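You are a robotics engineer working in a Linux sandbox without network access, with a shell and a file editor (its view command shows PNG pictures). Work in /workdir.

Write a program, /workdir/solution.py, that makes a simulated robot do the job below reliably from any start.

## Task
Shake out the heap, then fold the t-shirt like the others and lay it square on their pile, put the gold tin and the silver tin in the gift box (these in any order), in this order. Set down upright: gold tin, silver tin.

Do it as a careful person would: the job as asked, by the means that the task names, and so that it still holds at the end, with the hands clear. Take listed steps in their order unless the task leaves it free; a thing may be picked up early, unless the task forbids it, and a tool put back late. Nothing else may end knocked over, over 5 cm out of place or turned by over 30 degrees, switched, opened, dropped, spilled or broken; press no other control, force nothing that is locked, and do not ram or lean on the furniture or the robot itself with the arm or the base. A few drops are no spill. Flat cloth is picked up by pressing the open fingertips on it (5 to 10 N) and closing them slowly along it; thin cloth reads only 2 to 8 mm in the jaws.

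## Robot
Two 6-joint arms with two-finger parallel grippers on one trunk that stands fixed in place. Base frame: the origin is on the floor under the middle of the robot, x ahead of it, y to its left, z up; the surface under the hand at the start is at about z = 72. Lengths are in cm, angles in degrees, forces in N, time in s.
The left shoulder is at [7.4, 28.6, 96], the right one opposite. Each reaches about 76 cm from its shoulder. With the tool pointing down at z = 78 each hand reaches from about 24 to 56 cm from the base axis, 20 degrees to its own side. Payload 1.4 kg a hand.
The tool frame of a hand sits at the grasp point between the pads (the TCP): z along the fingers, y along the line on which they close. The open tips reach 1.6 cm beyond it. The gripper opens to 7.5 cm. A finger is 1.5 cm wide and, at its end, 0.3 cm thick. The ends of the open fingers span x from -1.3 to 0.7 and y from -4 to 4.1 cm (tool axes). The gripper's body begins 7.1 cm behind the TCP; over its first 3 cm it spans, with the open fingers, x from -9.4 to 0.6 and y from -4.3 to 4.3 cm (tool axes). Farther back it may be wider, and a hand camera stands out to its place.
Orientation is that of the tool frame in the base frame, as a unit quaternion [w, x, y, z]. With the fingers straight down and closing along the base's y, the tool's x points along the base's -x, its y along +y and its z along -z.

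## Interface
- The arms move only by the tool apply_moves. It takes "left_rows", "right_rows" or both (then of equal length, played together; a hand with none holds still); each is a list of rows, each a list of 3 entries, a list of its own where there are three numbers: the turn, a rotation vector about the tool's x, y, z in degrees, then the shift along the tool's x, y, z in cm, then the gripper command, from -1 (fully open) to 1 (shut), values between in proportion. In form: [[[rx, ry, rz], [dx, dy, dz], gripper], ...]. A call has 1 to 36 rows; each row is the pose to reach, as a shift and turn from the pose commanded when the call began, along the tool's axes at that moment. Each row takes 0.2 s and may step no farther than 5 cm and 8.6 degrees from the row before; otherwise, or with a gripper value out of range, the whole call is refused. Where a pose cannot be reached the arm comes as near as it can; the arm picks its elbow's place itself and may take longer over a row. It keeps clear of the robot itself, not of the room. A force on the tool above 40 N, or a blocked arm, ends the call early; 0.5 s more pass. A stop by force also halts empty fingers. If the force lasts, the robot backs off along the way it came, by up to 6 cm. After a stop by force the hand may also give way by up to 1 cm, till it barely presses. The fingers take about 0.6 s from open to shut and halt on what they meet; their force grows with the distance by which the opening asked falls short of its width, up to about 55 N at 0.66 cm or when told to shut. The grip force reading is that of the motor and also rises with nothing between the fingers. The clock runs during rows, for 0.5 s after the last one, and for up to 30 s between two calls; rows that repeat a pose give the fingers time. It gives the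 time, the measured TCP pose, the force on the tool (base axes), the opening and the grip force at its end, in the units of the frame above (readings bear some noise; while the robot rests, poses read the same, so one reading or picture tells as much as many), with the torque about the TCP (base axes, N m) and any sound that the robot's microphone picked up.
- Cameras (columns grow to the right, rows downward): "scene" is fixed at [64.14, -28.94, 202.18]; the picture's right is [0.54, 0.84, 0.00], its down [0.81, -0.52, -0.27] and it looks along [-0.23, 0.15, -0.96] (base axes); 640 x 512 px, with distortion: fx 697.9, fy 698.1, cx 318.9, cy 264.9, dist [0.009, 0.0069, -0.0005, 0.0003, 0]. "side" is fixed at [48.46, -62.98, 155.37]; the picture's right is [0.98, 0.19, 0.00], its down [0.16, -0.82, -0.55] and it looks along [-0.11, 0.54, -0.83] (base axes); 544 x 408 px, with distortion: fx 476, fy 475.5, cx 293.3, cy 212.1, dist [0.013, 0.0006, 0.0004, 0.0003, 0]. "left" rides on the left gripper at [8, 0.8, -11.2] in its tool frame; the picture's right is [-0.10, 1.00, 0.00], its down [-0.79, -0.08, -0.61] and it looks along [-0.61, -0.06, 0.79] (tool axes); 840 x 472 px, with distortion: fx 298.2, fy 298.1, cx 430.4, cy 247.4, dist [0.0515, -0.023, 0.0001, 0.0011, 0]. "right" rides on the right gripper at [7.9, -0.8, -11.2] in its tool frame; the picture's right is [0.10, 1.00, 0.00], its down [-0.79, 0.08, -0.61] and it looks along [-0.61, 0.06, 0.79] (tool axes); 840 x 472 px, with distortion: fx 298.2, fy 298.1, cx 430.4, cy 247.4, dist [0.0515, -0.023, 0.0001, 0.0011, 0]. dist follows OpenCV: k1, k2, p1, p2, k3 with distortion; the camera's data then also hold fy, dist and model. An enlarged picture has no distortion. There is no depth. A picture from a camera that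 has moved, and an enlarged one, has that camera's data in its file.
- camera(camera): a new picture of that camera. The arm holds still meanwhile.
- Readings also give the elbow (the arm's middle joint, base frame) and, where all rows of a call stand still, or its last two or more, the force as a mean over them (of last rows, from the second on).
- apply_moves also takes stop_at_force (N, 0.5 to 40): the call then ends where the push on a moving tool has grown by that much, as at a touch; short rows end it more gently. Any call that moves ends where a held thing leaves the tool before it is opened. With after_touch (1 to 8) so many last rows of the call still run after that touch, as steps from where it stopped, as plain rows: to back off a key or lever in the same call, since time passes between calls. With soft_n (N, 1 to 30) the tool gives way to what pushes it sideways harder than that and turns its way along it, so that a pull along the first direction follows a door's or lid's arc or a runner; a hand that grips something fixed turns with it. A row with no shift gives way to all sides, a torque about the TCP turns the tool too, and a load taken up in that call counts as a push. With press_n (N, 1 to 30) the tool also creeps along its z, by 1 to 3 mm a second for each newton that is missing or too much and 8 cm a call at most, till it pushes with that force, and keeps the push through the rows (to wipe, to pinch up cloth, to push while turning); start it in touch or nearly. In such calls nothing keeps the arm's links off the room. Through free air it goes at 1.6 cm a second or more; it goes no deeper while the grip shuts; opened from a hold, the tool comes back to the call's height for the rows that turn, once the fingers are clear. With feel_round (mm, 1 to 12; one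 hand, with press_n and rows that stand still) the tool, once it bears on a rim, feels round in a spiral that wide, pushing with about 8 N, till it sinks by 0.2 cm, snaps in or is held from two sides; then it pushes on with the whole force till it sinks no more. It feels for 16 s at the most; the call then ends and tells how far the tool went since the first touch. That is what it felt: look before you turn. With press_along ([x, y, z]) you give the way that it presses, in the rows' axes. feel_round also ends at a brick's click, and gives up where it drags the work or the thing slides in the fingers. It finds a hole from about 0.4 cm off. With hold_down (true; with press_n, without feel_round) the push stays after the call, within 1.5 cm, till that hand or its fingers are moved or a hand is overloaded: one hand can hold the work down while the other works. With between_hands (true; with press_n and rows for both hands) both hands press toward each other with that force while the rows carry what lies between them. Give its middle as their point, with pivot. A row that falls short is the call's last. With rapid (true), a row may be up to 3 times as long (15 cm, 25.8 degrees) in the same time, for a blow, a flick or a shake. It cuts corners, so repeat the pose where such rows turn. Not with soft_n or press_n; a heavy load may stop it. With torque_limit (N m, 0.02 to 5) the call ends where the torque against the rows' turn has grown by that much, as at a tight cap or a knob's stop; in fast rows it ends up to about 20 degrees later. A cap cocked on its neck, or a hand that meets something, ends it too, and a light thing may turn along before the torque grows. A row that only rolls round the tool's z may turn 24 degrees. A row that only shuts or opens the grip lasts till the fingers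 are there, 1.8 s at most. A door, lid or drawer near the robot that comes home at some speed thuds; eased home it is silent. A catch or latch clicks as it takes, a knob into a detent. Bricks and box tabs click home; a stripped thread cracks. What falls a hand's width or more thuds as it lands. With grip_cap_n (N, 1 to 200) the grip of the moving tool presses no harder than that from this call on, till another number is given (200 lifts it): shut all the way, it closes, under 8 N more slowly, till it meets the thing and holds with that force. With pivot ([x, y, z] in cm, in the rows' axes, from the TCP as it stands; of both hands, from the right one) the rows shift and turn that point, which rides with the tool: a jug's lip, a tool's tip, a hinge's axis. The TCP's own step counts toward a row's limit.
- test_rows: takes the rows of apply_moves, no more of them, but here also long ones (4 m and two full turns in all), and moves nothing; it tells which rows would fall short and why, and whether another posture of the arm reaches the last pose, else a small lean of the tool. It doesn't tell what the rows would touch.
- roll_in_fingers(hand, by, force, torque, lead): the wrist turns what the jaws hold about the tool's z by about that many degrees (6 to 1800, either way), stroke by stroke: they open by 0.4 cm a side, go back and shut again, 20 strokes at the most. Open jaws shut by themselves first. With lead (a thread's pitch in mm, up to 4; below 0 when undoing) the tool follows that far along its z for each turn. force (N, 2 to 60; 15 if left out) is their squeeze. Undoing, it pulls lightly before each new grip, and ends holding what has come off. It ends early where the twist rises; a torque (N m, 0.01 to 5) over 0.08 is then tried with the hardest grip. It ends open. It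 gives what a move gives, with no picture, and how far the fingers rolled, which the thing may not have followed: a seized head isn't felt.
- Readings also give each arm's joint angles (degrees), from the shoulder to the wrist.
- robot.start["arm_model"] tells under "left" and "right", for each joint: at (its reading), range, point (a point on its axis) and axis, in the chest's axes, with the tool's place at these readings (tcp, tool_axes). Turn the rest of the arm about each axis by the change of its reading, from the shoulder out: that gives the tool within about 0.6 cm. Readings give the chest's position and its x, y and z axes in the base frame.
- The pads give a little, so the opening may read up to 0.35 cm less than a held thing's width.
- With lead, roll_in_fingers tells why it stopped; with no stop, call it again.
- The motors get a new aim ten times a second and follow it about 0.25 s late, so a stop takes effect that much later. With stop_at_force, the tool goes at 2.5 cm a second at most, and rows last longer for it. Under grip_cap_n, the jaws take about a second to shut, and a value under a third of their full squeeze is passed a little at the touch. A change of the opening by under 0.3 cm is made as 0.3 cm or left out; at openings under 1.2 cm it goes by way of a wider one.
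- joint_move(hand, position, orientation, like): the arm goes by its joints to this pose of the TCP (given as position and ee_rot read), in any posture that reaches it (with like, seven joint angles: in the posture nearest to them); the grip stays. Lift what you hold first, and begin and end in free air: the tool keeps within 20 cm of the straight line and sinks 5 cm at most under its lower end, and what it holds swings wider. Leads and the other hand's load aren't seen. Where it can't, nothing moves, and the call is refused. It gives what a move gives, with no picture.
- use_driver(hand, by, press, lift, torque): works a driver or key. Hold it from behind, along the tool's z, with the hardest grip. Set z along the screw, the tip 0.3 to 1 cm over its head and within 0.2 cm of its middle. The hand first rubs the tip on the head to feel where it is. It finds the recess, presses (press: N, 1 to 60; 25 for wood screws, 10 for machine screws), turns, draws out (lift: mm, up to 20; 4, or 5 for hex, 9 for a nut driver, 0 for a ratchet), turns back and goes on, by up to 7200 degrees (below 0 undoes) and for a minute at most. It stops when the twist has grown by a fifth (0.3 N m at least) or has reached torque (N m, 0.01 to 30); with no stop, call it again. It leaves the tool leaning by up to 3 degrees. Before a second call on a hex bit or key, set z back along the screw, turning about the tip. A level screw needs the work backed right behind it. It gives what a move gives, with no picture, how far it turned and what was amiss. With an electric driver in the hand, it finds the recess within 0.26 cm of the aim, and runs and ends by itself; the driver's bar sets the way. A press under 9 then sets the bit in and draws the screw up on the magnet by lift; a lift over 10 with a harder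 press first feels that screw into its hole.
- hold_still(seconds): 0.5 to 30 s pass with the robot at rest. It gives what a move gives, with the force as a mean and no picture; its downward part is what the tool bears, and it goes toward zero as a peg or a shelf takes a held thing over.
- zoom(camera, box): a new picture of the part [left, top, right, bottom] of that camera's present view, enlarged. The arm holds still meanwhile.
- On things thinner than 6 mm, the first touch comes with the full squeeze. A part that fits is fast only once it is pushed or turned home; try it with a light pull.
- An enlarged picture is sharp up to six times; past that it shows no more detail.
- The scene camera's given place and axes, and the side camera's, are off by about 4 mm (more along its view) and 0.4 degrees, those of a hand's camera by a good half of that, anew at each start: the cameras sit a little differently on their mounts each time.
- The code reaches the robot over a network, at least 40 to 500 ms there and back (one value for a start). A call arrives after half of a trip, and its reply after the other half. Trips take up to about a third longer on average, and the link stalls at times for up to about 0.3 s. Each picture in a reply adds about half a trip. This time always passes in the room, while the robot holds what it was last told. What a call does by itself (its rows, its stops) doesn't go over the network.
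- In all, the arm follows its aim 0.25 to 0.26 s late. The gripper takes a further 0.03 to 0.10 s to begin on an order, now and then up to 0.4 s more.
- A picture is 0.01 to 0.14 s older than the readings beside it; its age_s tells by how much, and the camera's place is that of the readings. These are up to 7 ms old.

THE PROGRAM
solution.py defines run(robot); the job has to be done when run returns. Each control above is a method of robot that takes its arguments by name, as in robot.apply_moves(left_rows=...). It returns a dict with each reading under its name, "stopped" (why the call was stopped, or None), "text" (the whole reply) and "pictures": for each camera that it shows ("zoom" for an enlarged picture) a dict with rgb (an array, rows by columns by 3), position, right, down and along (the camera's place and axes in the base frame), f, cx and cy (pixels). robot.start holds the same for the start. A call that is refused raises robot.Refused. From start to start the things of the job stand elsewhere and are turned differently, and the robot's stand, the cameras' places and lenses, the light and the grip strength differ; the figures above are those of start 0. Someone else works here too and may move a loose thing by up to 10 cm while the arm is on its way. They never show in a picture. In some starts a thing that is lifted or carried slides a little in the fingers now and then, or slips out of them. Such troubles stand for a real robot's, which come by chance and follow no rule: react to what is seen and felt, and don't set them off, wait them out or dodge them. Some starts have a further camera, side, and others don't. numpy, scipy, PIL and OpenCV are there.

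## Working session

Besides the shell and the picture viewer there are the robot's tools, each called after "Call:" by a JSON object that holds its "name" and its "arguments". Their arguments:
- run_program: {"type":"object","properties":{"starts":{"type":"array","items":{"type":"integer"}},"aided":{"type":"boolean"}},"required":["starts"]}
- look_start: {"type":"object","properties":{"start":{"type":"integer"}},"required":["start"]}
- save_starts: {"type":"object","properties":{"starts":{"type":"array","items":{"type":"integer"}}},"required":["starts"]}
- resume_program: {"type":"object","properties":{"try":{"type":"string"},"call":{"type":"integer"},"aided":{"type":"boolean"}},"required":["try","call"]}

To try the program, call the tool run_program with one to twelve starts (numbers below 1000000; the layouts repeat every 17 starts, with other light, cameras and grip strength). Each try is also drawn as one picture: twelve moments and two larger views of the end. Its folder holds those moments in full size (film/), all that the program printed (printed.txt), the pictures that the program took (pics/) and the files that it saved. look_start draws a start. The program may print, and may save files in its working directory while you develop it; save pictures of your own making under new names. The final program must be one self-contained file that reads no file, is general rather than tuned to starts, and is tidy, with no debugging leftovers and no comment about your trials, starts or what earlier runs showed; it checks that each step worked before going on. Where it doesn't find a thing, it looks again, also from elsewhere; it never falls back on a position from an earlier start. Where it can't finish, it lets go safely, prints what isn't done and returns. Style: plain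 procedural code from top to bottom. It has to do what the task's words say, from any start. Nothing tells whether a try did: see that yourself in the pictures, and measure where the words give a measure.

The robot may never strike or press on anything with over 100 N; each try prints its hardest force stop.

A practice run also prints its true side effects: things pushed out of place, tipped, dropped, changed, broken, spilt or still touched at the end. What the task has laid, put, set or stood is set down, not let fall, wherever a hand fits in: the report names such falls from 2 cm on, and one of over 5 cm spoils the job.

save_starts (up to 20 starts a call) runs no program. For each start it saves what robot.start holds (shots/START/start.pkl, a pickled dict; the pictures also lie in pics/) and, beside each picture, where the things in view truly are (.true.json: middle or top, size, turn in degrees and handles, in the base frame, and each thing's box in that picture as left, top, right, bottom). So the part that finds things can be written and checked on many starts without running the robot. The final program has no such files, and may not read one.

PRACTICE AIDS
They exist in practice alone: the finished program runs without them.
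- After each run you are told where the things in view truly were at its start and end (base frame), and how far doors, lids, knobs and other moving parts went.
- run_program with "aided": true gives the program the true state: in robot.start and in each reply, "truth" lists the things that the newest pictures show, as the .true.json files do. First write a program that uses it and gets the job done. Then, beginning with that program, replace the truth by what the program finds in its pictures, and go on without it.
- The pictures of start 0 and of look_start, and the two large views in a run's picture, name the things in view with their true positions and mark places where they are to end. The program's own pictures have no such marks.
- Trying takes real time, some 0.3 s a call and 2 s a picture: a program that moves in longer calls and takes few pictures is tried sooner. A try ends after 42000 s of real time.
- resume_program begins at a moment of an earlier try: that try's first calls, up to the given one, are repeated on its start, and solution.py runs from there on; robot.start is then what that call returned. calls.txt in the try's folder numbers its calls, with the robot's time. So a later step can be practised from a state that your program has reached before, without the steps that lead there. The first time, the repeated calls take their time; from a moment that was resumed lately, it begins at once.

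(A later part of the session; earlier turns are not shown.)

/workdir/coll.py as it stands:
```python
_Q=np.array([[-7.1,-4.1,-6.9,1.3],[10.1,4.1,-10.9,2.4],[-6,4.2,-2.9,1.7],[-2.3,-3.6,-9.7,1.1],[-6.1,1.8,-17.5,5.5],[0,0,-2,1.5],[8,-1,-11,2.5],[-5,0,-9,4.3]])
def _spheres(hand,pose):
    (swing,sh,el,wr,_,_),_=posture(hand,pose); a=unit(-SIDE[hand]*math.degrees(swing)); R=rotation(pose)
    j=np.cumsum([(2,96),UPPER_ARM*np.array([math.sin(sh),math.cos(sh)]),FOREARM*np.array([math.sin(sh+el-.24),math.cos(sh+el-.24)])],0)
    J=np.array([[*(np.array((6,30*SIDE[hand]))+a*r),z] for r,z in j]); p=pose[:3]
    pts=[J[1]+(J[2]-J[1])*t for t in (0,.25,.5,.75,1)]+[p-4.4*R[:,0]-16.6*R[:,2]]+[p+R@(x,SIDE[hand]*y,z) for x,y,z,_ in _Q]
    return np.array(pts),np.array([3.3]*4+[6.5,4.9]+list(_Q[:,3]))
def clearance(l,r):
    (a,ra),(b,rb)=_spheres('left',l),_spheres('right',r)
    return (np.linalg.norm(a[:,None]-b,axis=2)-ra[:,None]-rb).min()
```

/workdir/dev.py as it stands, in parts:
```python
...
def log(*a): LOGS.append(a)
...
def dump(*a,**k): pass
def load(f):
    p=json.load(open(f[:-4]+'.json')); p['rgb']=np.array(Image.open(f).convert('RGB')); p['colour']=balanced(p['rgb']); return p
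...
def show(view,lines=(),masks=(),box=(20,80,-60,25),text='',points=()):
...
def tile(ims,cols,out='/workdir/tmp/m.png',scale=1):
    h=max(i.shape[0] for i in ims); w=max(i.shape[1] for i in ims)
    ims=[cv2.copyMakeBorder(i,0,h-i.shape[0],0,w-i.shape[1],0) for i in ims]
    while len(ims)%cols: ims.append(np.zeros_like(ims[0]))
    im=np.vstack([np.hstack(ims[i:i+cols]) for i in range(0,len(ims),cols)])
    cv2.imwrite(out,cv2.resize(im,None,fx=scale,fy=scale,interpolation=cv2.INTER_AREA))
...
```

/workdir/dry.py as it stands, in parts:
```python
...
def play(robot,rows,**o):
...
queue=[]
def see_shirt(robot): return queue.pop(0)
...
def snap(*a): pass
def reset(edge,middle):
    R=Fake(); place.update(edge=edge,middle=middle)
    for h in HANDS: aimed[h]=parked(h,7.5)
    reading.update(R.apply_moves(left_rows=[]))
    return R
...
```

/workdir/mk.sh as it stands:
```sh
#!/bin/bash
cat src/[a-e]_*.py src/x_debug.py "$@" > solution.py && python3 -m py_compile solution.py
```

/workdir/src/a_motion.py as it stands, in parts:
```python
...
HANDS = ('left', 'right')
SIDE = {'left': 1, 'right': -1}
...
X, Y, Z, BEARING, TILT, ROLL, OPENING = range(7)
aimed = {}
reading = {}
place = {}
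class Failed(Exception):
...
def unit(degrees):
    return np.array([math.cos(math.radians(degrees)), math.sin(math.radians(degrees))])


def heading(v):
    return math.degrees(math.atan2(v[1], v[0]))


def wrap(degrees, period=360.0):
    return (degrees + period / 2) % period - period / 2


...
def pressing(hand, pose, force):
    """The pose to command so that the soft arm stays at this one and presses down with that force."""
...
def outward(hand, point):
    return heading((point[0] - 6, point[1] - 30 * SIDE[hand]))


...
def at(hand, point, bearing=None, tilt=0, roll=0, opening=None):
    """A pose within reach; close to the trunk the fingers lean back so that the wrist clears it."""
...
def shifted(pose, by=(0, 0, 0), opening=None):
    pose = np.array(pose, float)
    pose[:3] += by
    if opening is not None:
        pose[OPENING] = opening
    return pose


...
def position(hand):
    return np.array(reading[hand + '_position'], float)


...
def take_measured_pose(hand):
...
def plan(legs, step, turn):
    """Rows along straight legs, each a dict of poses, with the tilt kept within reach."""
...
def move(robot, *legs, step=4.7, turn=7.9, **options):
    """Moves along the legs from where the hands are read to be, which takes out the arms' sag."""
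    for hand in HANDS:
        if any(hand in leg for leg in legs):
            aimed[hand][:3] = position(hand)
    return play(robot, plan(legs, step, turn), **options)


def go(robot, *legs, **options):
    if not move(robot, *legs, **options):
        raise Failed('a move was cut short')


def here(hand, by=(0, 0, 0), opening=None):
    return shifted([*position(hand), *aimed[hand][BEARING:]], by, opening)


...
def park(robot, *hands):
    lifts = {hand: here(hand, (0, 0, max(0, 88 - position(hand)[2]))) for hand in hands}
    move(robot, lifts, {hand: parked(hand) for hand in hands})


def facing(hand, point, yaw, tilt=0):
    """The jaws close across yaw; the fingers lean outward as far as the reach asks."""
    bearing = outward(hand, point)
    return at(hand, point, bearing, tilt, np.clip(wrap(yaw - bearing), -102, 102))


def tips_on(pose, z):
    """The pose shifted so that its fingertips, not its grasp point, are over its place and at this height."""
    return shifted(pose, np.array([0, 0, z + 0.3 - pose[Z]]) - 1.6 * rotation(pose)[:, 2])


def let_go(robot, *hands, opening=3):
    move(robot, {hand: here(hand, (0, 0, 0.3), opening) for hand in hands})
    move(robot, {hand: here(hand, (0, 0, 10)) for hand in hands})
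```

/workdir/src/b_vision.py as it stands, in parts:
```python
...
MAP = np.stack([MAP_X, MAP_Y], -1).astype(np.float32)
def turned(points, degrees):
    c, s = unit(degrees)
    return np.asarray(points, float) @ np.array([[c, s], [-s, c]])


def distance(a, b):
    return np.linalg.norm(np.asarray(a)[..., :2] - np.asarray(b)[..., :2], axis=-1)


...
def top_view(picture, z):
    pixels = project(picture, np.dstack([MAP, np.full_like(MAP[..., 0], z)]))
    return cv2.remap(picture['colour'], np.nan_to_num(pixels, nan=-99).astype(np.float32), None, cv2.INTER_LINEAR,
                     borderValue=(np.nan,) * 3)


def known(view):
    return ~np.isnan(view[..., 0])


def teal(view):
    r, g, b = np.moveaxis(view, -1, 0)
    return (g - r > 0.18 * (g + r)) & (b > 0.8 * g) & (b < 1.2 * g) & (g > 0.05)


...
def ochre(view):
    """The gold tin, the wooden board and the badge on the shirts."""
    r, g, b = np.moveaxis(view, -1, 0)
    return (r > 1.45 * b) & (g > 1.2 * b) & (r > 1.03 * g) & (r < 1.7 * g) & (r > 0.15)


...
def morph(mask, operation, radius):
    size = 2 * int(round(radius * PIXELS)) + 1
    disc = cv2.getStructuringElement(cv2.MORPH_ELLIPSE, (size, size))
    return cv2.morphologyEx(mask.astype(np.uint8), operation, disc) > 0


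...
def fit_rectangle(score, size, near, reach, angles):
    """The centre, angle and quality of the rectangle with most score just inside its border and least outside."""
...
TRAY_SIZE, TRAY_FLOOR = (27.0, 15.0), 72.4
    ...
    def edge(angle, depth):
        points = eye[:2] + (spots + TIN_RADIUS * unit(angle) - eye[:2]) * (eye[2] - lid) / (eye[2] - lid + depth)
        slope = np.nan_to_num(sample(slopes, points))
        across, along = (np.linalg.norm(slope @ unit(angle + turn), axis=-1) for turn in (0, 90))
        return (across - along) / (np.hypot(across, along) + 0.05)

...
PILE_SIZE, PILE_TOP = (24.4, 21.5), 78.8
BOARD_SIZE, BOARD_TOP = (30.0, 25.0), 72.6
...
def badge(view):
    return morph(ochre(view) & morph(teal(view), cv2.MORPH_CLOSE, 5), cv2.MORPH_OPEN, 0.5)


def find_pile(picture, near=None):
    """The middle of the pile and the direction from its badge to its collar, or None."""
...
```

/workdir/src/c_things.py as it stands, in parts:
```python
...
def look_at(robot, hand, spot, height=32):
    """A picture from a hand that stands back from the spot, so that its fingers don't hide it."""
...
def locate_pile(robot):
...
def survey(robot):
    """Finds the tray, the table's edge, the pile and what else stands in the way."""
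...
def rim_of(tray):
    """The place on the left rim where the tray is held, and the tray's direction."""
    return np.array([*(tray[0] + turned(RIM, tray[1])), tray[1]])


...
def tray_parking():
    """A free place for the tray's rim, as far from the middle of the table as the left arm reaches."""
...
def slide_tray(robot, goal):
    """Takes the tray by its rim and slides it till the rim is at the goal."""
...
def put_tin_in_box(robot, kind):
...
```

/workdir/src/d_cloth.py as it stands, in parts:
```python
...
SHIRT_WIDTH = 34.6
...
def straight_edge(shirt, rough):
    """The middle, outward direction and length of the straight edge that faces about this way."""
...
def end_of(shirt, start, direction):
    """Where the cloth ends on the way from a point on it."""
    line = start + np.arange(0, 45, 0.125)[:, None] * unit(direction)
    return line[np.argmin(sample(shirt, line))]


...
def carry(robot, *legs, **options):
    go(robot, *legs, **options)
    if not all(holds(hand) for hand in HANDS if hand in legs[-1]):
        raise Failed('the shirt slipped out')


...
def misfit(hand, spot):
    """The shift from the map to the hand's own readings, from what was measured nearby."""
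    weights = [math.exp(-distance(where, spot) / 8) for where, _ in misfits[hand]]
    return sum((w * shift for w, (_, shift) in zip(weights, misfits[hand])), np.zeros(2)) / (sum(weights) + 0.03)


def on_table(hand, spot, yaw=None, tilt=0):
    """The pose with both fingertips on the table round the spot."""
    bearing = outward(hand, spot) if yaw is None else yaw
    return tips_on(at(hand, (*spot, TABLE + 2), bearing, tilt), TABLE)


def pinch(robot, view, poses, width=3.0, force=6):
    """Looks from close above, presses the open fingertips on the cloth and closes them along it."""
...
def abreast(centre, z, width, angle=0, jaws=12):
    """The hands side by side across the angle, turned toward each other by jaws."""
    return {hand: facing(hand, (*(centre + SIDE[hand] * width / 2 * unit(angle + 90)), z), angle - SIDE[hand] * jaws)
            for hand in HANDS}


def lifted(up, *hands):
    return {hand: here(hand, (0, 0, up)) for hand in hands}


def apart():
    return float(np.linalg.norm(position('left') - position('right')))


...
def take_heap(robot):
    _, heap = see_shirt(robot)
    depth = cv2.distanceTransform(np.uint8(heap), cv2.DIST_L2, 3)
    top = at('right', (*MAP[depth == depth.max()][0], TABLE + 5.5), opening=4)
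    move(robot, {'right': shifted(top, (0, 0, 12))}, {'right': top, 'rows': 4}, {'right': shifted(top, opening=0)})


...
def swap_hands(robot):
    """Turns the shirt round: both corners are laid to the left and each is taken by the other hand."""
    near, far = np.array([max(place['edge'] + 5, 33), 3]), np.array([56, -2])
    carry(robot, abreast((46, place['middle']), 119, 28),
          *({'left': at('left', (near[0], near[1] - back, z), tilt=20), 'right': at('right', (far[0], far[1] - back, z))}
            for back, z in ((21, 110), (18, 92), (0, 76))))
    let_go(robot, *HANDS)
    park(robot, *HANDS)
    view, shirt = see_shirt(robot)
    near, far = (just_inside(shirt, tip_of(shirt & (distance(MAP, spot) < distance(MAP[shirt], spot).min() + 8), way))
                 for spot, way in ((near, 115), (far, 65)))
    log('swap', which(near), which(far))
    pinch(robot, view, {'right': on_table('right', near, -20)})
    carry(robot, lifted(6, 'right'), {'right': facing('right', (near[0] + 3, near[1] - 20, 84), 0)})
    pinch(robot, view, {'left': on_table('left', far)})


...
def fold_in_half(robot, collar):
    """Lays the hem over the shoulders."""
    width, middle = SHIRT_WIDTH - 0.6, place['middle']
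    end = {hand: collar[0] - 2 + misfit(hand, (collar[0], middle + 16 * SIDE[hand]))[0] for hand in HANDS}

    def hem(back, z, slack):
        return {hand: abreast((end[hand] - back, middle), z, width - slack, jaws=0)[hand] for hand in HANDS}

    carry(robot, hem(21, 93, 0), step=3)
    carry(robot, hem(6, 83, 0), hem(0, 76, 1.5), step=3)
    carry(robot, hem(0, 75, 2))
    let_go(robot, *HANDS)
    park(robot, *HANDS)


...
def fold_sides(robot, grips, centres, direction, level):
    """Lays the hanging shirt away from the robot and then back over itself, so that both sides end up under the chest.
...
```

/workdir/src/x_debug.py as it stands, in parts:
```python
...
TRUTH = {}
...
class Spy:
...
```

```bash
cd /workdir && python3 - <<'E'
s=open('/workdir/src/d_cloth.py').read()
s=s.replace("np.array([max(place['edge'] + 5, 33), 3]), np.array([56, -2])","np.array([max(place['edge'] + 4, 32), 5]), np.array([56, -3])").replace("near[1] - back, z), tilt=20)","near[1] - back, z), tilt=36)").replace("on_table('right', near, -20)","on_table('right', near, 0)")
s=s.replace("    width, middle = SHIRT_WIDTH - 0.6, place['middle']\n","    width, middle = SHIRT_WIDTH - 0.6, place['middle']\n")
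open('/workdir/src/d_cloth.py','w').write(s)
E
cat > src/e_pile.py <<'E'


# ---------------------------------------------------------------------- pile
# Only one hand reaches the pile. A fingertip pressed on the near margin of its
# board draws it between the arms like a trailer, and pushes it back afterwards.

HITCH, AXLE = 14.0, 20.0


def hitch_of(board):
    return board[0] - HITCH * unit(board[1])


def trailed(hitch, angle, end):
    """The board's direction after its hitch has gone straight to the end."""
    way = heading(end - hitch)
    slew = math.tan(math.radians(wrap(angle - way)) / 2) * math.exp(distance(hitch, end) / AXLE)
    return angle + wrap(way + 2 * math.degrees(math.atan(slew)) - angle)


def board_stroke(board, goal):
    """Places of the hitch with the board's directions: a turn on the spot, then a stretch toward the goal."""
    axle, end = hitch_of(board) + AXLE * unit(board[1]), hitch_of(goal)
    angle = min(board[1] + np.arange(-25, 26),
                key=lambda a: (trailed(axle - AXLE * unit(a), a, end) - goal[1]) ** 2 + 0.3 * (a - board[1]) ** 2)
    start = axle - AXLE * unit(angle)
    stop = start + (end - start) * min(1, 15 / max(distance(start, end), 1))
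    return ([(axle - AXLE * unit(a), a) for a in np.linspace(board[1], angle, 3)]
            + [(hitch, trailed(start, angle, hitch)) for hitch in np.linspace(start, stop, 6)[1:]])


def find_board(picture, board):
    view = top_view(picture, BOARD_TOP)
    shown = known(view) & ~morph(teal(view) | badge(view), cv2.MORPH_DILATE, 0.5)
    score = shown * (2.0 * ochre(view) - 1) * np.exp(-distance(MAP, picture['position']) / 25)
    fit = fit_rectangle(score, BOARD_SIZE, board[0], 7, board[1] + np.arange(-25, 26, 5))
    log('board', board[:2], fit)
    dump('board', view, lines=[turned(np.array([(1, 1), (1, -1), (-1, -1), (-1, 1)]) * BOARD_SIZE / 2, fit[1]) + fit[0]], box=(board[0][0] - 25, board[0][0] + 25, board[0][1] - 25, board[0][1] + 25))
    return fit[:2] if fit[2] > 0.04 else None


def slide_board(robot, goal, leeway):
    def pose(hitch, angle, z, opening=0):
        return tips_on(at('right', (*hitch, z + 1.9), wrap(angle + side), opening=opening), z)

    for _ in range(12):
        stroke = board_stroke(place['pile'], goal)
        side = min((-90, 90), key=lambda side: max(abs(wrap(a + side - outward('right', hitch))) for hitch, a in stroke))
        go(robot, lifted(max(0, 87 - position('right')[2]), 'right'),
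           {'right': at('right', (*stroke[0][0], 89), opening=7.5)} if abs(wrap(stroke[0][1] + side) - aimed['right'][BEARING]) > 90 else {},
           {'right': pose(*stroke[0], PILE_TOP + 5, 7.5)})
        seen = find_board(snap(robot, 'right'), place['pile'])
        if seen is None:
            place['pile'] = (find_pile(look_at(robot, 'right', place['pile'][0]), place['pile'][0]) or locate_pile(robot))[:2]
            continue
        expected, place['pile'] = place['pile'], seen
        if distance(hitch_of(seen), hitch_of(expected)) > 4.5:
            continue
        place.setdefault('pile home', seen)
        if distance(seen[0], goal[0]) < leeway and abs(seen[1] - goal[1]) < 4 * leeway:
            return
        stroke = board_stroke(seen, goal)
        move(robot, {'right': pose(*stroke[0], PILE_TOP + 4), 'rows': 3})
        move(robot, {'right': pose(*stroke[0], BOARD_TOP + 1.5)}, step=2)
        move(robot, {'right': pose(*stroke[0], BOARD_TOP)}, {'right': pressing('right', pose(*stroke[0], BOARD_TOP), 6)}, step=1)
        level = BOARD_TOP + position('right')[2] - pose(*stroke[0], BOARD_TOP)[Z]
        if level < BOARD_TOP + 2.5:
            legs = [{'right': pressing('right', pose(*step, level), 7.5)} for step in stroke]
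            play(robot, plan(legs + [{'right': pose(*stroke[-1], level)}], 1.5, 6))
            place['pile'] = (stroke[-1][0] + HITCH * unit(stroke[-1][1]), stroke[-1][1])
        move(robot, {'right': here('right', (*(-0.7 * unit(place['pile'][1])), 4))}, lifted(13, 'right'), step=3)
    raise Failed('the board with the pile did not get to its place')


def pile_for(robot, hand, picture, pile, pose):
    """The pile's middle in the readings of a hand that stands at this pose, by a look at the board's corner under it."""
    board = find_board(picture, place['pile'])
    go(robot, {hand: shifted(pose, (0, 0, 9), 7.5)}, {hand: shifted(pose, (0, 0, 3), 7.5)})
    seen = board and find_board(snap(robot, hand), board)
    park(robot, hand)
    if not seen:
        return pile[0] + misfit(hand, pose[:2])
    return pile[0] + seen[0] + turned(pose[:2] - board[0], seen[1] - board[1]) - pose[:2]


def take_packet(robot):
    """Takes both ends of the folded shirt's near edge."""
    view, shirt = see_shirt(robot)
    middle, angle, length = straight_edge(shirt, 180)
    inside = middle - 4 * unit(angle)
    foot = end_of(shirt, inside, angle - 90)
    grips = {'left': (2.0, 2.2, 0), 'right': (20.0, 2.2, 180)}
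    log('packet', middle, angle, length, foot)
    for hand, (along, _, yaw) in grips.items():
        spot = end_of(shirt, foot + along * unit(angle + 90), angle)
        pinch(robot, view, {hand: on_table(hand, spot, wrap(angle + 90 + yaw), 24)}, 5)
    return grips


def lay_on_pile(robot):
    picture = snap(robot, 'scene')
    pile = find_pile(picture, place['pile'][0]) or place['pile']
    centres = {}
    for hand in HANDS:
        corner = pile[0] + turned((-9 * SIDE[hand], -8), pile[1])
        pose = tips_on(facing(hand, (*corner, PILE_TOP + 3), pile[1] + 90 - 90 * SIDE[hand], 22), PILE_TOP)
        centres[hand] = pile_for(robot, hand, picture, pile, pose)
    log('pile', pile, centres)
    grips = take_packet(robot)
    carry(robot, lifted(10, *HANDS), lifted(40, *HANDS), step=3)
    fold_sides(robot, grips, centres, pile[1], PILE_TOP)
E
cat >> dry.py <<'E'
  for edge,m,pile in((33.7,-17,(56.3,-74.2,13)),(18.7,-10,(38.8,-77.5,-20)),(28.5,-17,(46,-82,0)),(23,-10,(46,-60,-21))):
    print('--- pile',edge,m); R=reset(edge,m); place['pile']=home=(np.array(pile[:2]),pile[2])
    find_board=lambda p,b:(print('  board',np.round(b[0]),round(b[1])),b)[1]; find_pile=lambda *a:None
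    slide_board(R,(np.array([42,m-21]),-82),2.5); park(R,'right')
    queue[:]=[box((max(edge+15,44),m+10),0,(22,24))]
    lay_on_pile(R); slide_board(R,home,2); print('t',R.t)
E
python3 dry.py | awk '/^  board/{printf "%s", $0; next}{print}'
```

```text
--- 33.7 -17
t 165.99999999999997
--- 18.7 -10
t 168.4
--- 28.5 -13
t 167.19999999999996
[('spread', 32.6, 32.6, 0), ('HALF', array([ 38.04999924, -13.125     ]), 180.0, np.float64(34.75), [np.float64(21.125), np.float64(23.125), np.float64(21.125)]), ('HALF', array([60.31201968, -8.05944288]), 19.905774576807545, np.float64(34.653285636901856), [np.float64(21.125), np.float64(23.125), np.float64(21.125)]), ('side line', array([57.22161039,  1.43638067]), array([39.9444465 , -4.81983488]), array([56.747807, -9.370614], dtype=float32))]
--- pile 33.7 -17
  board [ 56. -74.] 13  board [ 54. -69.] -29  board [ 49. -59.] -57  board [ 44. -47.] -72  board [ 43. -38.] -79  board [ 43. -38.] -79  board [ 43. -38.] -79  board [ 43. -38.] -79  board [ 43. -38.] -79lay_on_pile:110 REACH right -35.2 [ 38. -16. 116.  90.  24.   0.   0.]
fold_sides:344 REACH right -34.2 [ 38. -18. 116.  82.  28.   7.   0.]
  board [ 43. -38.] -79  board [ 46. -52.] -67  board [ 51. -64.] -46  board [ 56. -72.] -10  board [ 56. -74.] 13t 176.6000000000001
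--- pile 18.7 -10
  board [ 39. -78.] -20  board [ 37. -70.] -59  board [ 37. -55.] -86  board [ 39. -40.] -94  board [ 40. -31.] -92  board [ 40. -31.] -92  board [ 40. -31.] -92  board [ 40. -31.] -92  board [ 40. -31.] -92  board [ 40. -31.] -92  board [ 40. -31.] -92  board [ 40. -31.] -92Traceback (most recent call last):
  File "/workdir/dry.py", line 65, in <module>
    slide_board(R,(np.array([42,m-21]),-82),2.5); park(R,'right')
    ~~~~~~~~~~~^^^^^^^^^^^^^^^^^^^^^^^^^^^^^^^^^
  File "<string>", line 72, in slide_board
Failed: the board with the pile did not get to its place
```

```bash
cd /workdir && python3 - <<'E'
s=open('/workdir/src/e_pile.py').read()
a=s.index("def board_stroke"); b=s.index("def find_board")
s=s[:a]+'''def board_stroke(board, goal):
    """Places of the hitch with the board's directions: a turn on the spot, then a stretch toward the goal."""
    axle, end = hitch_of(board) + AXLE * unit(board[1]), hitch_of(goal)
    choices = []
    for turn in range(-24, 25):
        angle = board[1] + turn
        start = axle - AXLE * unit(angle)
        for veer in range(-60, 61, 6):
            stop = start + min(15, distance(start, end) + abs(veer) / 6) * unit(heading(end - start) + veer)
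            miss = trailed(stop, trailed(start, angle, stop), end) - goal[1]
            choices.append((miss ** 2 + 0.3 * turn ** 2 + 12 * (distance(start, stop) + distance(stop, end)), angle, start, stop))
    _, angle, start, stop = min(choices, key=lambda choice: choice[0])
    return ([(axle - AXLE * unit(a), a) for a in np.linspace(board[1], angle, 3)]
            + [(hitch, trailed(start, angle, hitch)) for hitch in np.linspace(start, stop, 6)[1:]])


'''+s[b:]
s=s.replace("if distance(seen[0], goal[0]) < leeway and abs(seen[1] - goal[1]) < 4 * leeway:","if min(distance(seen[0], goal[0]), distance(hitch_of(seen), hitch_of(goal)) + 1) < leeway and abs(seen[1] - goal[1]) < 6 * leeway:")
s=s.replace("""    carry(robot, lifted(10, *HANDS), lifted(40, *HANDS), step=3)
""","""    carry(robot, lifted(6, *HANDS), abreast((44, place['middle'] + 8), 118, apart(), 0, 90), step=3)
""")
open('/workdir/src/e_pile.py','w').write(s)
E
python3 dry.py | awk '/^  board/{printf "%s", $0; next}{print}' | tail -n +8
python3 - <<'E'
exec(open('/workdir/dev.py').read())
ims=[]
for n in (1,2,9,11,16):
    fs=sorted(glob.glob(f'runs/031_start{n}/pics/01*_right.png'))
    p=load(fs[-1]); ims.append(show(top_view(p,72.6),box=(10,99,-105,-35) if n!=16 else (-39,50,-105,-35),text=str(n)))
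tile(ims,5)
E
```

```text
--- pile 33.7 -17
  board [ 56. -74.] 13  board [ 50. -68.] -31  board [ 45. -56.] -61  board [ 43. -42.] -79  board [ 42. -38.] -81  board [ 42. -38.] -81  board [ 42. -38.] -81  board [ 42. -38.] -81  board [ 42. -38.] -81  board [ 42. -38.] -81  board [ 45. -52.] -65  board [ 50. -64.] -45  board [ 56. -72.] -8  board [ 56. -74.] 14t 172.20000000000007
--- pile 18.7 -10
  board [ 39. -78.] -20  board [ 43. -73.] -71  board [ 44. -60.] -92  board [ 44. -45.] -89  board [ 42. -31.] -83  board [ 42. -31.] -83  board [ 42. -31.] -83  board [ 42. -31.] -83  board [ 42. -31.] -83fold_sides:348 CLEAR 2.0 [ 32. -21.  82. -63.  30. -19.   0.] [ 34. -40.  82. -19.  22. 102.   0.]
fold_sides:349 CLEAR 2.0 [ 32. -21.  82. -63.  30. -19.   0.] [ 34. -40.  82. -19.  22. 102.   0.]
fold_sides:351 CLEAR 2.0 [ 32. -21.  82. -63.  30. -19.   2.] [ 34. -40.  82. -19.  22. 102.   2.]
fold_sides:352 CLEAR 2.4 [ 32. -21.  83. -63.  30. -19.   2.] [ 34. -40.  83. -19.  22. 102.   2.]
park:243 CLEAR 3.1 [ 31. -20.  88. -63.  30. -19.   2.] [ 33. -39.  88. -19.  22. 102.   2.]
  board [ 42. -31.] -83  board [ 43. -45.] -104  board [ 39. -59.] -90  board [ 39. -71.] -62  board [ 39. -77.] -18t 173.60000000000008
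--- pile 28.5 -17
  board [ 46 -82] 0  board [ 49. -77.] -49  board [ 46. -64.] -74  board [ 44. -50.] -80  board [ 42. -38.] -82  board [ 42. -38.] -82  board [ 42. -38.] -82  board [ 42. -38.] -82  board [ 42. -38.] -82  board [ 42. -38.] -82  board [ 44. -53.] -89  board [ 44. -67.] -71  board [ 47. -78.] -39  board [ 46. -82.] 1t 175.00000000000009
--- pile 23 -10
  board [ 46 -60] -21  board [ 45. -52.] -66  board [ 43. -37.] -79  board [ 42. -31.] -82  board [ 42. -31.] -82  board [ 42. -31.] -82  board [ 42. -31.] -82  board [ 42. -31.] -82fold_sides:348 CLEAR 2.0 [ 32. -22.  82. -63.  30. -19.   0.] [ 34. -40.  82. -19.  22. 102.   0.]
fold_sides:349 CLEAR 2.0 [ 32. -22.  82. -63.  30. -19.   0.] [ 34. -40.  82. -19.  22. 102.   0.]
fold_sides:351 CLEAR 2.0 [ 32. -22.  82. -63.  30. -19.   2.] [ 34. -40.  82. -19.  22. 102.   2.]
fold_sides:352 CLEAR 2.4 [ 32. -21.  83. -63.  30. -19.   2.] [ 34. -40.  83. -19.  22. 102.   2.]
park:243 CLEAR 3.1 [ 31. -20.  88. -63.  30. -19.   2.] [ 33. -39.  88. -19.  22. 102.   2.]
  board [ 42. -31.] -82  board [ 44. -46.] -77  board [ 46. -56.] -45  board [ 46. -60.] -20t 142.60000000000002
```

View /workdir/tmp/m.png

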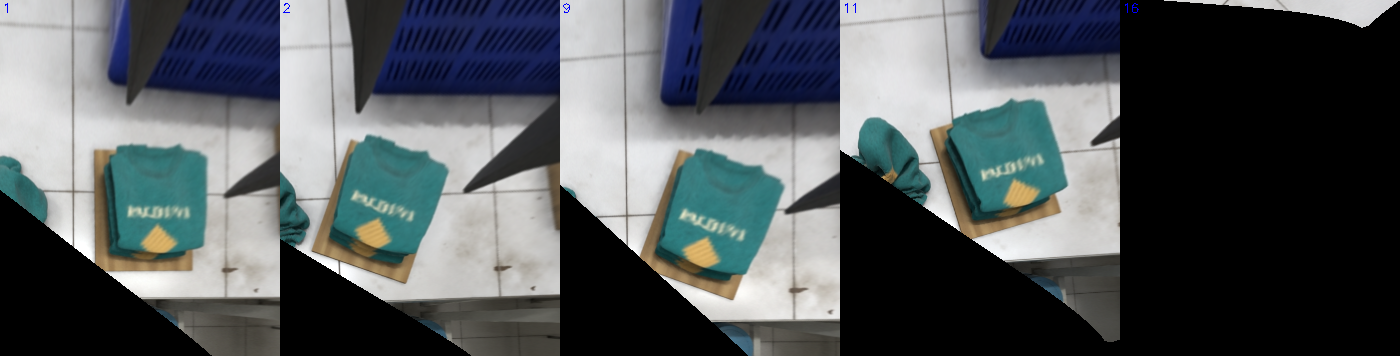

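```bash
cd /workdir && cat > src/t1.py <<'E'


def clear_table(robot):
    """Slides the tray aside, which leaves room for the shirt between the arms."""
    slide_tray(robot, tray_parking())
    things = place['things'][place['things'][:, 0] < 68]
    place['middle'] = np.clip(things[:, 1].min(initial=place['tray'][0][1] - TRAY_SIZE[1] / 2) - 28, -17, -10)


def shift_heap(robot, to):
    take_heap(robot)
    move(robot, lifted(20, 'right'), {'right': at('right', (*to, 122))}, {'right': at('right', (*to, 78))})
    let_go(robot, 'right'); park(robot, 'right')


def tell():
    log('TRUE', [(k[-7:], t['centre'][:2], t['yaw']) for k, t in TRUTH.items() if k.startswith('folded') or 'board' in k])


def run(robot):
    robot = Spy(robot); reading.update(robot.start)
    for hand in HANDS: take_measured_pose(hand)
    global find_board
    fb = find_board
    def find_board(*a): r = fb(*a); tell(); return r
    try:
        survey(robot)
        log('tray', place['tray'], 'edge', place['slant'], place['edge'])
        if abs(place['slant']) < 10:
            place['pile'] = locate_pile(robot)[:2]; log('pile', place['pile']); park(robot, 'right')
            clear_table(robot); log('middle', place['middle'])
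            shift_heap(robot, (46, 0))
            slide_board(robot, (np.array([42, place['middle'] - 21]), -82), 2.5); park(robot, 'right')
            picture = snap(robot, 'scene')
            pile = find_pile(picture, place['pile'][0]); log('scene pile', pile)
            for hand in HANDS:
                corner = pile[0] + turned((-9 * SIDE[hand], -8), pile[1])
                pose = tips_on(facing(hand, (*corner, PILE_TOP + 3), pile[1] + 90 - 90 * SIDE[hand], 22), PILE_TOP)
                log('pile for', hand, pile_for(robot, hand, picture, pile, pose))
            slide_board(robot, place['pile home'], 2); park(robot, 'right')
            shift_heap(robot, (48, -33))
            slide_tray(robot, rim_of(place['tray home'])); log('tray', place['tray'])
    except Failed as trouble:
        print('Not done:', trouble)
    try:
        park(robot, *HANDS)
        for kind in ('gold', 'silver'):
            put_tin_in_box(robot, kind)
    except Failed as trouble:
        print('Not done:', trouble)
E
./mk.sh src/t1.py
```

```text
(no output)
```

Call:
{"name": "run_program", "arguments": {"starts": [8,9,11,12,16], "aided": true}}

```text
start 8: the program ran to its end; ended at 145 s after 85 calls; force stops 1, the hardest at 40 N; side effects: none; picture: runs/033_start8/film.png
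truly, at the start (base frame, cm): teal promo t-shirt middle [52.7, -47.9, 75.6], its own corners (two of the hem, then the upper outer ends) [[53.1, -40.6, 72.3], [54.8, -49.1, 74.0], [42.6, -49.5, 72.1], [60.4, -42.5, 72.1]], the middle of its top edge [47.9, -57.2, 72.3], 16% lying open; gold tin middle [37.7, -3.2, 75.3], turned -84.0 degrees; gift box top [51.5, -5.5, 72.8], turned -84.0 degrees; silver tin middle [38.5, -10.6, 75.3], turned -84.0 degrees; barcode reader power key middle [38.0, 21.2, 76.3], slid to -0.0 (shut 0.0, open 0.2); barcode reader clear key middle [36.6, 18.8, 76.3], slid to -0.0 (shut 0.0, open 0.2); barcode reader middle [39.0, 19.0, 74.2], turned -30.0 degrees; strawberry wafer pack middle [57.0, 33.5, 73.1], turned -86.0 degrees; gift tray middle [45.5, -6.1, 72.5], turned -84.0 degrees
truly, at the end (base frame, cm): teal promo t-shirt middle [52.7, -47.9, 75.6], its own corners (two of the hem, then the upper outer ends) [[53.1, -40.6, 72.3], [54.8, -49.1, 74.0], [42.6, -49.5, 72.1], [60.4, -42.5, 72.1]], the middle of its top edge [47.9, -57.2, 72.3], 16% lying open; gold tin middle [53.5, -3.8, 75.7], turned -109.0 degrees; gift box top [51.2, -5.3, 72.8], turned -87.0 degrees; silver tin middle [48.2, -6.8, 75.7], turned -90.0 degrees; barcode reader power key middle [38.0, 21.2, 76.3], slid to -0.0 (shut 0.0, open 0.2); barcode reader clear key middle [36.6, 18.8, 76.3], slid to -0.0 (shut 0.0, open 0.2); barcode reader middle [39.0, 19.0, 74.2], turned -30.0 degrees; strawberry wafer pack middle [57.0, 33.5, 73.1], turned -86.0 degrees; folded teal t-shirt middle [46.0, -79.8, 77.8], turned -92.0 degrees; folded teal t-shirt middle [46.4, -79.3, 75.7], turned -90.0 degrees; folded teal t-shirt middle [45.8, -80.2, 73.6], turned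 -93.0 degrees
truly, parts that move: barcode reader power key slides from 0 (shut) to 2 (open) mm: -0 at the start, -0 to -0 on the way, -0 at the end; barcode reader clear key slides from 0 (shut) to 2 (open) mm: -0 at the start, -0 to -0 on the way, -0 at the end
Not done: the tray did not get to its place

start 9: the program ran to its end; ended at 120 s after 148 calls; force stops 1, the hardest at 65 N; side effects: none; picture: runs/033_start9/film.png
truly, at the start (base frame, cm): teal promo t-shirt middle [40.2, -33.9, 75.5], its own corners (two of the hem, then the upper outer ends) [[34.1, -36.4, 72.1], [39.2, -31.6, 72.1], [51.0, -34.9, 72.1], [42.5, -37.8, 72.1]], the middle of its top edge [41.7, -36.1, 79.6], 17% lying open; gold tin middle [27.5, 11.6, 75.3], turned -81.0 degrees; gift box top [41.5, 10.0, 72.8], turned -81.0 degrees; silver tin middle [28.7, 4.3, 75.3], turned -81.0 degrees; barcode reader power key middle [28.0, 36.2, 76.3], slid to -0.0 (shut 0.0, open 0.2); barcode reader clear key middle [26.6, 33.8, 76.3], slid to -0.0 (shut 0.0, open 0.2); barcode reader middle [29.0, 34.0, 74.2], turned -30.0 degrees; strawberry wafer pack middle [47.0, 48.5, 73.1], turned -86.0 degrees; gift box middle [41.5, 10.0, 74.9], turned -81.0 degrees; gift tray middle [35.5, 9.1, 72.5], turned -81.0 degrees
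truly, at the end (base frame, cm): teal promo t-shirt middle [40.2, -33.9, 75.5], its own corners (two of the hem, then the upper outer ends) [[34.1, -36.4, 72.1], [39.2, -31.6, 72.1], [51.0, -34.9, 72.1], [42.5, -37.8, 72.1]], the middle of its top edge [41.7, -36.1, 79.6], 17% lying open; gold tin middle [27.6, 11.6, 75.3], turned -81.0 degrees; gift box top [41.5, 10.0, 72.8], turned -81.0 degrees; silver tin middle [28.7, 4.3, 75.3], turned -81.0 degrees; barcode reader clear key middle [26.6, 33.8, 76.3], slid to -0.0 (shut 0.0, open 0.2); barcode reader power key middle [28.0, 36.2, 76.3], slid to -0.0 (shut 0.0, open 0.2); barcode reader middle [29.0, 34.0, 74.2], turned -30.0 degrees; gift tray middle [35.5, 9.1, 72.5], turned -81.0 degrees; gift box middle [41.5, 10.0, 74.9], turned -81.0 degrees; folded teal t-shirt middle [41.8, -69.1, 77.8], turned -111.0 degrees; folded teal t-shirt middle [42.4, -69.0, 75.7], turned -110.0 degrees; folded teal t-shirt middle [41.6, -69.2, 73.6], turned -113.0 degrees; t-shirt board middle [41.8, -69.2, 72.3], turned -111.0 degrees; strawberry wafer pack middle [47.0, 48.5, 73.1], turned -86.0 degrees
truly, parts that move: barcode reader power key slides from 0 (shut) to 2 (open) mm: -0 at the start, -0 to -0 on the way, -0 at the end; barcode reader clear key slides from 0 (shut) to 2 (open) mm: -0 at the start, -0 to -0 on the way, -0 at the end
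Not done: the tray did not get to its place
Not done: the gold tin did not get into the box

start 11: the program ran to its end; ended at 152 s after 87 calls; force stops 0; side effects: none; picture: runs/033_start11/film.png
truly, at the start (base frame, cm): teal promo t-shirt middle [56.3, -47.1, 75.6], its own corners (two of the hem, then the upper outer ends) [[55.9, -54.5, 72.3], [54.2, -45.9, 74.0], [66.4, -45.6, 72.1], [48.6, -52.5, 72.1]], the middle of its top edge [61.1, -37.8, 72.3], 17% lying open; gold tin middle [42.8, -5.8, 75.3], turned -90.0 degrees; gift box top [56.3, -9.4, 72.8], turned -90.0 degrees; silver tin middle [42.8, -13.2, 75.3], turned -90.0 degrees; barcode reader clear key middle [41.6, 18.8, 76.3], slid to -0.0 (shut 0.0, open 0.2); barcode reader power key middle [43.0, 21.2, 76.3], slid to -0.0 (shut 0.0, open 0.2); barcode reader middle [44.0, 19.0, 74.2], turned -30.0 degrees; gift tray middle [50.3, -9.5, 72.5], turned -90.0 degrees; gift box middle [56.3, -9.4, 74.9], turned -90.0 degrees
truly, at the end (base frame, cm): teal promo t-shirt middle [56.3, -47.1, 75.6], its own corners (two of the hem, then the upper outer ends) [[55.9, -54.5, 72.3], [54.2, -45.9, 74.0], [66.4, -45.6, 72.1], [48.6, -52.5, 72.1]], the middle of its top edge [61.1, -37.8, 72.3], 17% lying open; gold tin middle [62.8, 14.5, 75.3], turned -97.0 degrees; gift box top [75.7, 11.0, 72.8], turned -90.0 degrees; silver tin middle [62.4, 7.5, 75.3], turned -91.0 degrees; barcode reader power key middle [43.3, 22.2, 76.3], slid to -0.0 (shut 0.0, open 0.2); barcode reader clear key middle [42.5, 19.5, 76.3], slid to -0.0 (shut 0.0, open 0.2); barcode reader middle [44.8, 20.3, 74.2], turned -16.0 degrees
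truly, parts that move: barcode reader clear key slides from 0 (shut) to 2 (open) mm: -0 at the start, -0 to -0 on the way, -0 at the end; barcode reader power key slides from 0 (shut) to 2 (open) mm: -0 at the start, -0 to -0 on the way, -0 at the end
Not done: the tray did not get to its place
Not done: the gold tin did not get into the box

start 12: the program ran to its end; ended at 175 s after 102 calls; force stops 0; side effects: none; picture: runs/033_start12/film.png
truly, at the start (base frame, cm): teal promo t-shirt middle [43.8, -41.1, 75.5], its own corners (two of the hem, then the upper outer ends) [[49.9, -38.7, 72.1], [44.8, -43.4, 72.1], [33.0, -40.1, 72.1], [41.4, -37.2, 72.1]], the middle of its top edge [42.3, -39.0, 79.7], 17% lying open; gold tin middle [30.7, 0.1, 75.3], turned -111.0 degrees; gift box top [42.0, -8.2, 72.8], turned -111.0 degrees; silver tin middle [28.0, -6.8, 75.3], turned -111.0 degrees; barcode reader clear key middle [26.6, 23.8, 76.3], slid to -0.0 (shut 0.0, open 0.2); gift tray middle [36.4, -6.1, 72.5], turned -111.0 degrees; barcode reader power key middle [28.0, 26.2, 76.3], slid to -0.0 (shut 0.0, open 0.2); barcode reader middle [29.0, 24.0, 74.2], turned -30.0 degrees; gift box middle [42.0, -8.2, 74.9], turned -111.0 degrees
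truly, at the end (base frame, cm): teal promo t-shirt middle [43.8, -41.1, 75.5], its own corners (two of the hem, then the upper outer ends) [[49.9, -38.7, 72.1], [44.8, -43.4, 72.1], [33.0, -40.1, 72.1], [41.4, -37.2, 72.1]], the middle of its top edge [42.3, -39.0, 79.7], 17% lying open; gold tin middle [61.3, 31.3, 74.4], turned 149.0 degrees; silver tin middle [63.5, 26.8, 75.3], turned -90.0 degrees; barcode reader power key middle [28.0, 26.2, 76.3], slid to -0.0 (shut 0.0, open 0.2); barcode reader clear key middle [26.6, 23.8, 76.3], slid to -0.0 (shut 0.0, open 0.2); barcode reader middle [29.0, 24.0, 74.2], turned -30.0 degrees; strawberry wafer pack middle [47.0, 38.5, 73.1], turned -86.0 degrees; folded teal t-shirt middle [38.8, -77.5, 77.8], turned -110.0 degrees; folded teal t-shirt middle [39.3, -77.5, 75.7], turned -109.0 degrees; folded teal t-shirt middle [38.6, -77.7, 73.6], turned -111.0 degrees; t-shirt board middle [38.7, -77.6, 72.3], turned -110.0 degrees
truly, parts that move: barcode reader clear key slides from 0 (shut) to 2 (open) mm: -0 at the start, -0 to -0 on the way, -0 at the end; barcode reader power key slides from 0 (shut) to 2 (open) mm: -0 at the start, -0 to -0 on the way, -0 at the end
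Not done: the tray did not get to its place
Not done: the gold tin did not get into the box

start 16: the program ran to its end; ended at 94 s after 140 calls; force stops 0; side effects: silver gift tin was dropped, not set down; silver tin was let fall 5 cm into its place; picture: runs/033_start16/film.png
truly, at the start (base frame, cm): teal promo t-shirt middle [12.5, -56.5, 75.5], its own corners (two of the hem, then the upper outer ends) [[18.6, -59.1, 72.1], [11.6, -58.8, 72.1], [5.6, -48.1, 72.1], [13.6, -52.1, 72.1]], the middle of its top edge [13.0, -53.9, 79.7], 17% lying open; gold tin middle [27.4, -18.3, 75.3], turned -137.0 degrees; gift box top [33.8, -30.7, 72.8], turned -137.0 degrees; silver tin middle [21.9, -23.3, 75.3], turned -137.0 degrees; gift box middle [33.8, -30.7, 74.9], turned -137.0 degrees; gift tray middle [29.7, -26.3, 72.5], turned -137.0 degrees; barcode reader clear key middle [46.2, 1.6, 76.3], slid to -0.0 (shut 0.0, open 0.2); barcode reader power key middle [48.9, 2.3, 76.3], slid to -0.0 (shut 0.0, open 0.2); barcode reader middle [48.1, 0.0, 74.2], turned -75.0 degrees
truly, at the end (base frame, cm): teal promo t-shirt middle [12.5, -56.5, 75.5], its own corners (two of the hem, then the upper outer ends) [[18.6, -59.1, 72.1], [11.6, -58.8, 72.1], [5.6, -48.1, 72.1], [13.6, -52.1, 72.1]], the middle of its top edge [13.0, -53.9, 79.7], 17% lying open; gold tin middle [36.9, -31.1, 75.7], turned -172.0 degrees; gift box top [33.8, -30.7, 72.8], turned -137.0 degrees; silver tin middle [17.7, -22.1, 74.8], turned -120.0 degrees; gift box middle [33.8, -30.7, 74.9], turned -137.0 degrees; gift tray middle [29.7, -26.3, 72.5], turned -137.0 degrees
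truly, parts that move: barcode reader clear key slides from 0 (shut) to 2 (open) mm: -0 at the start, -0 to -0 on the way, -0 at the end; barcode reader power key slides from 0 (shut) to 2 (open) mm: -0 at the start, -0 to -0 on the way, -0 at the end
Not done: the silver tin did not get into the box
```

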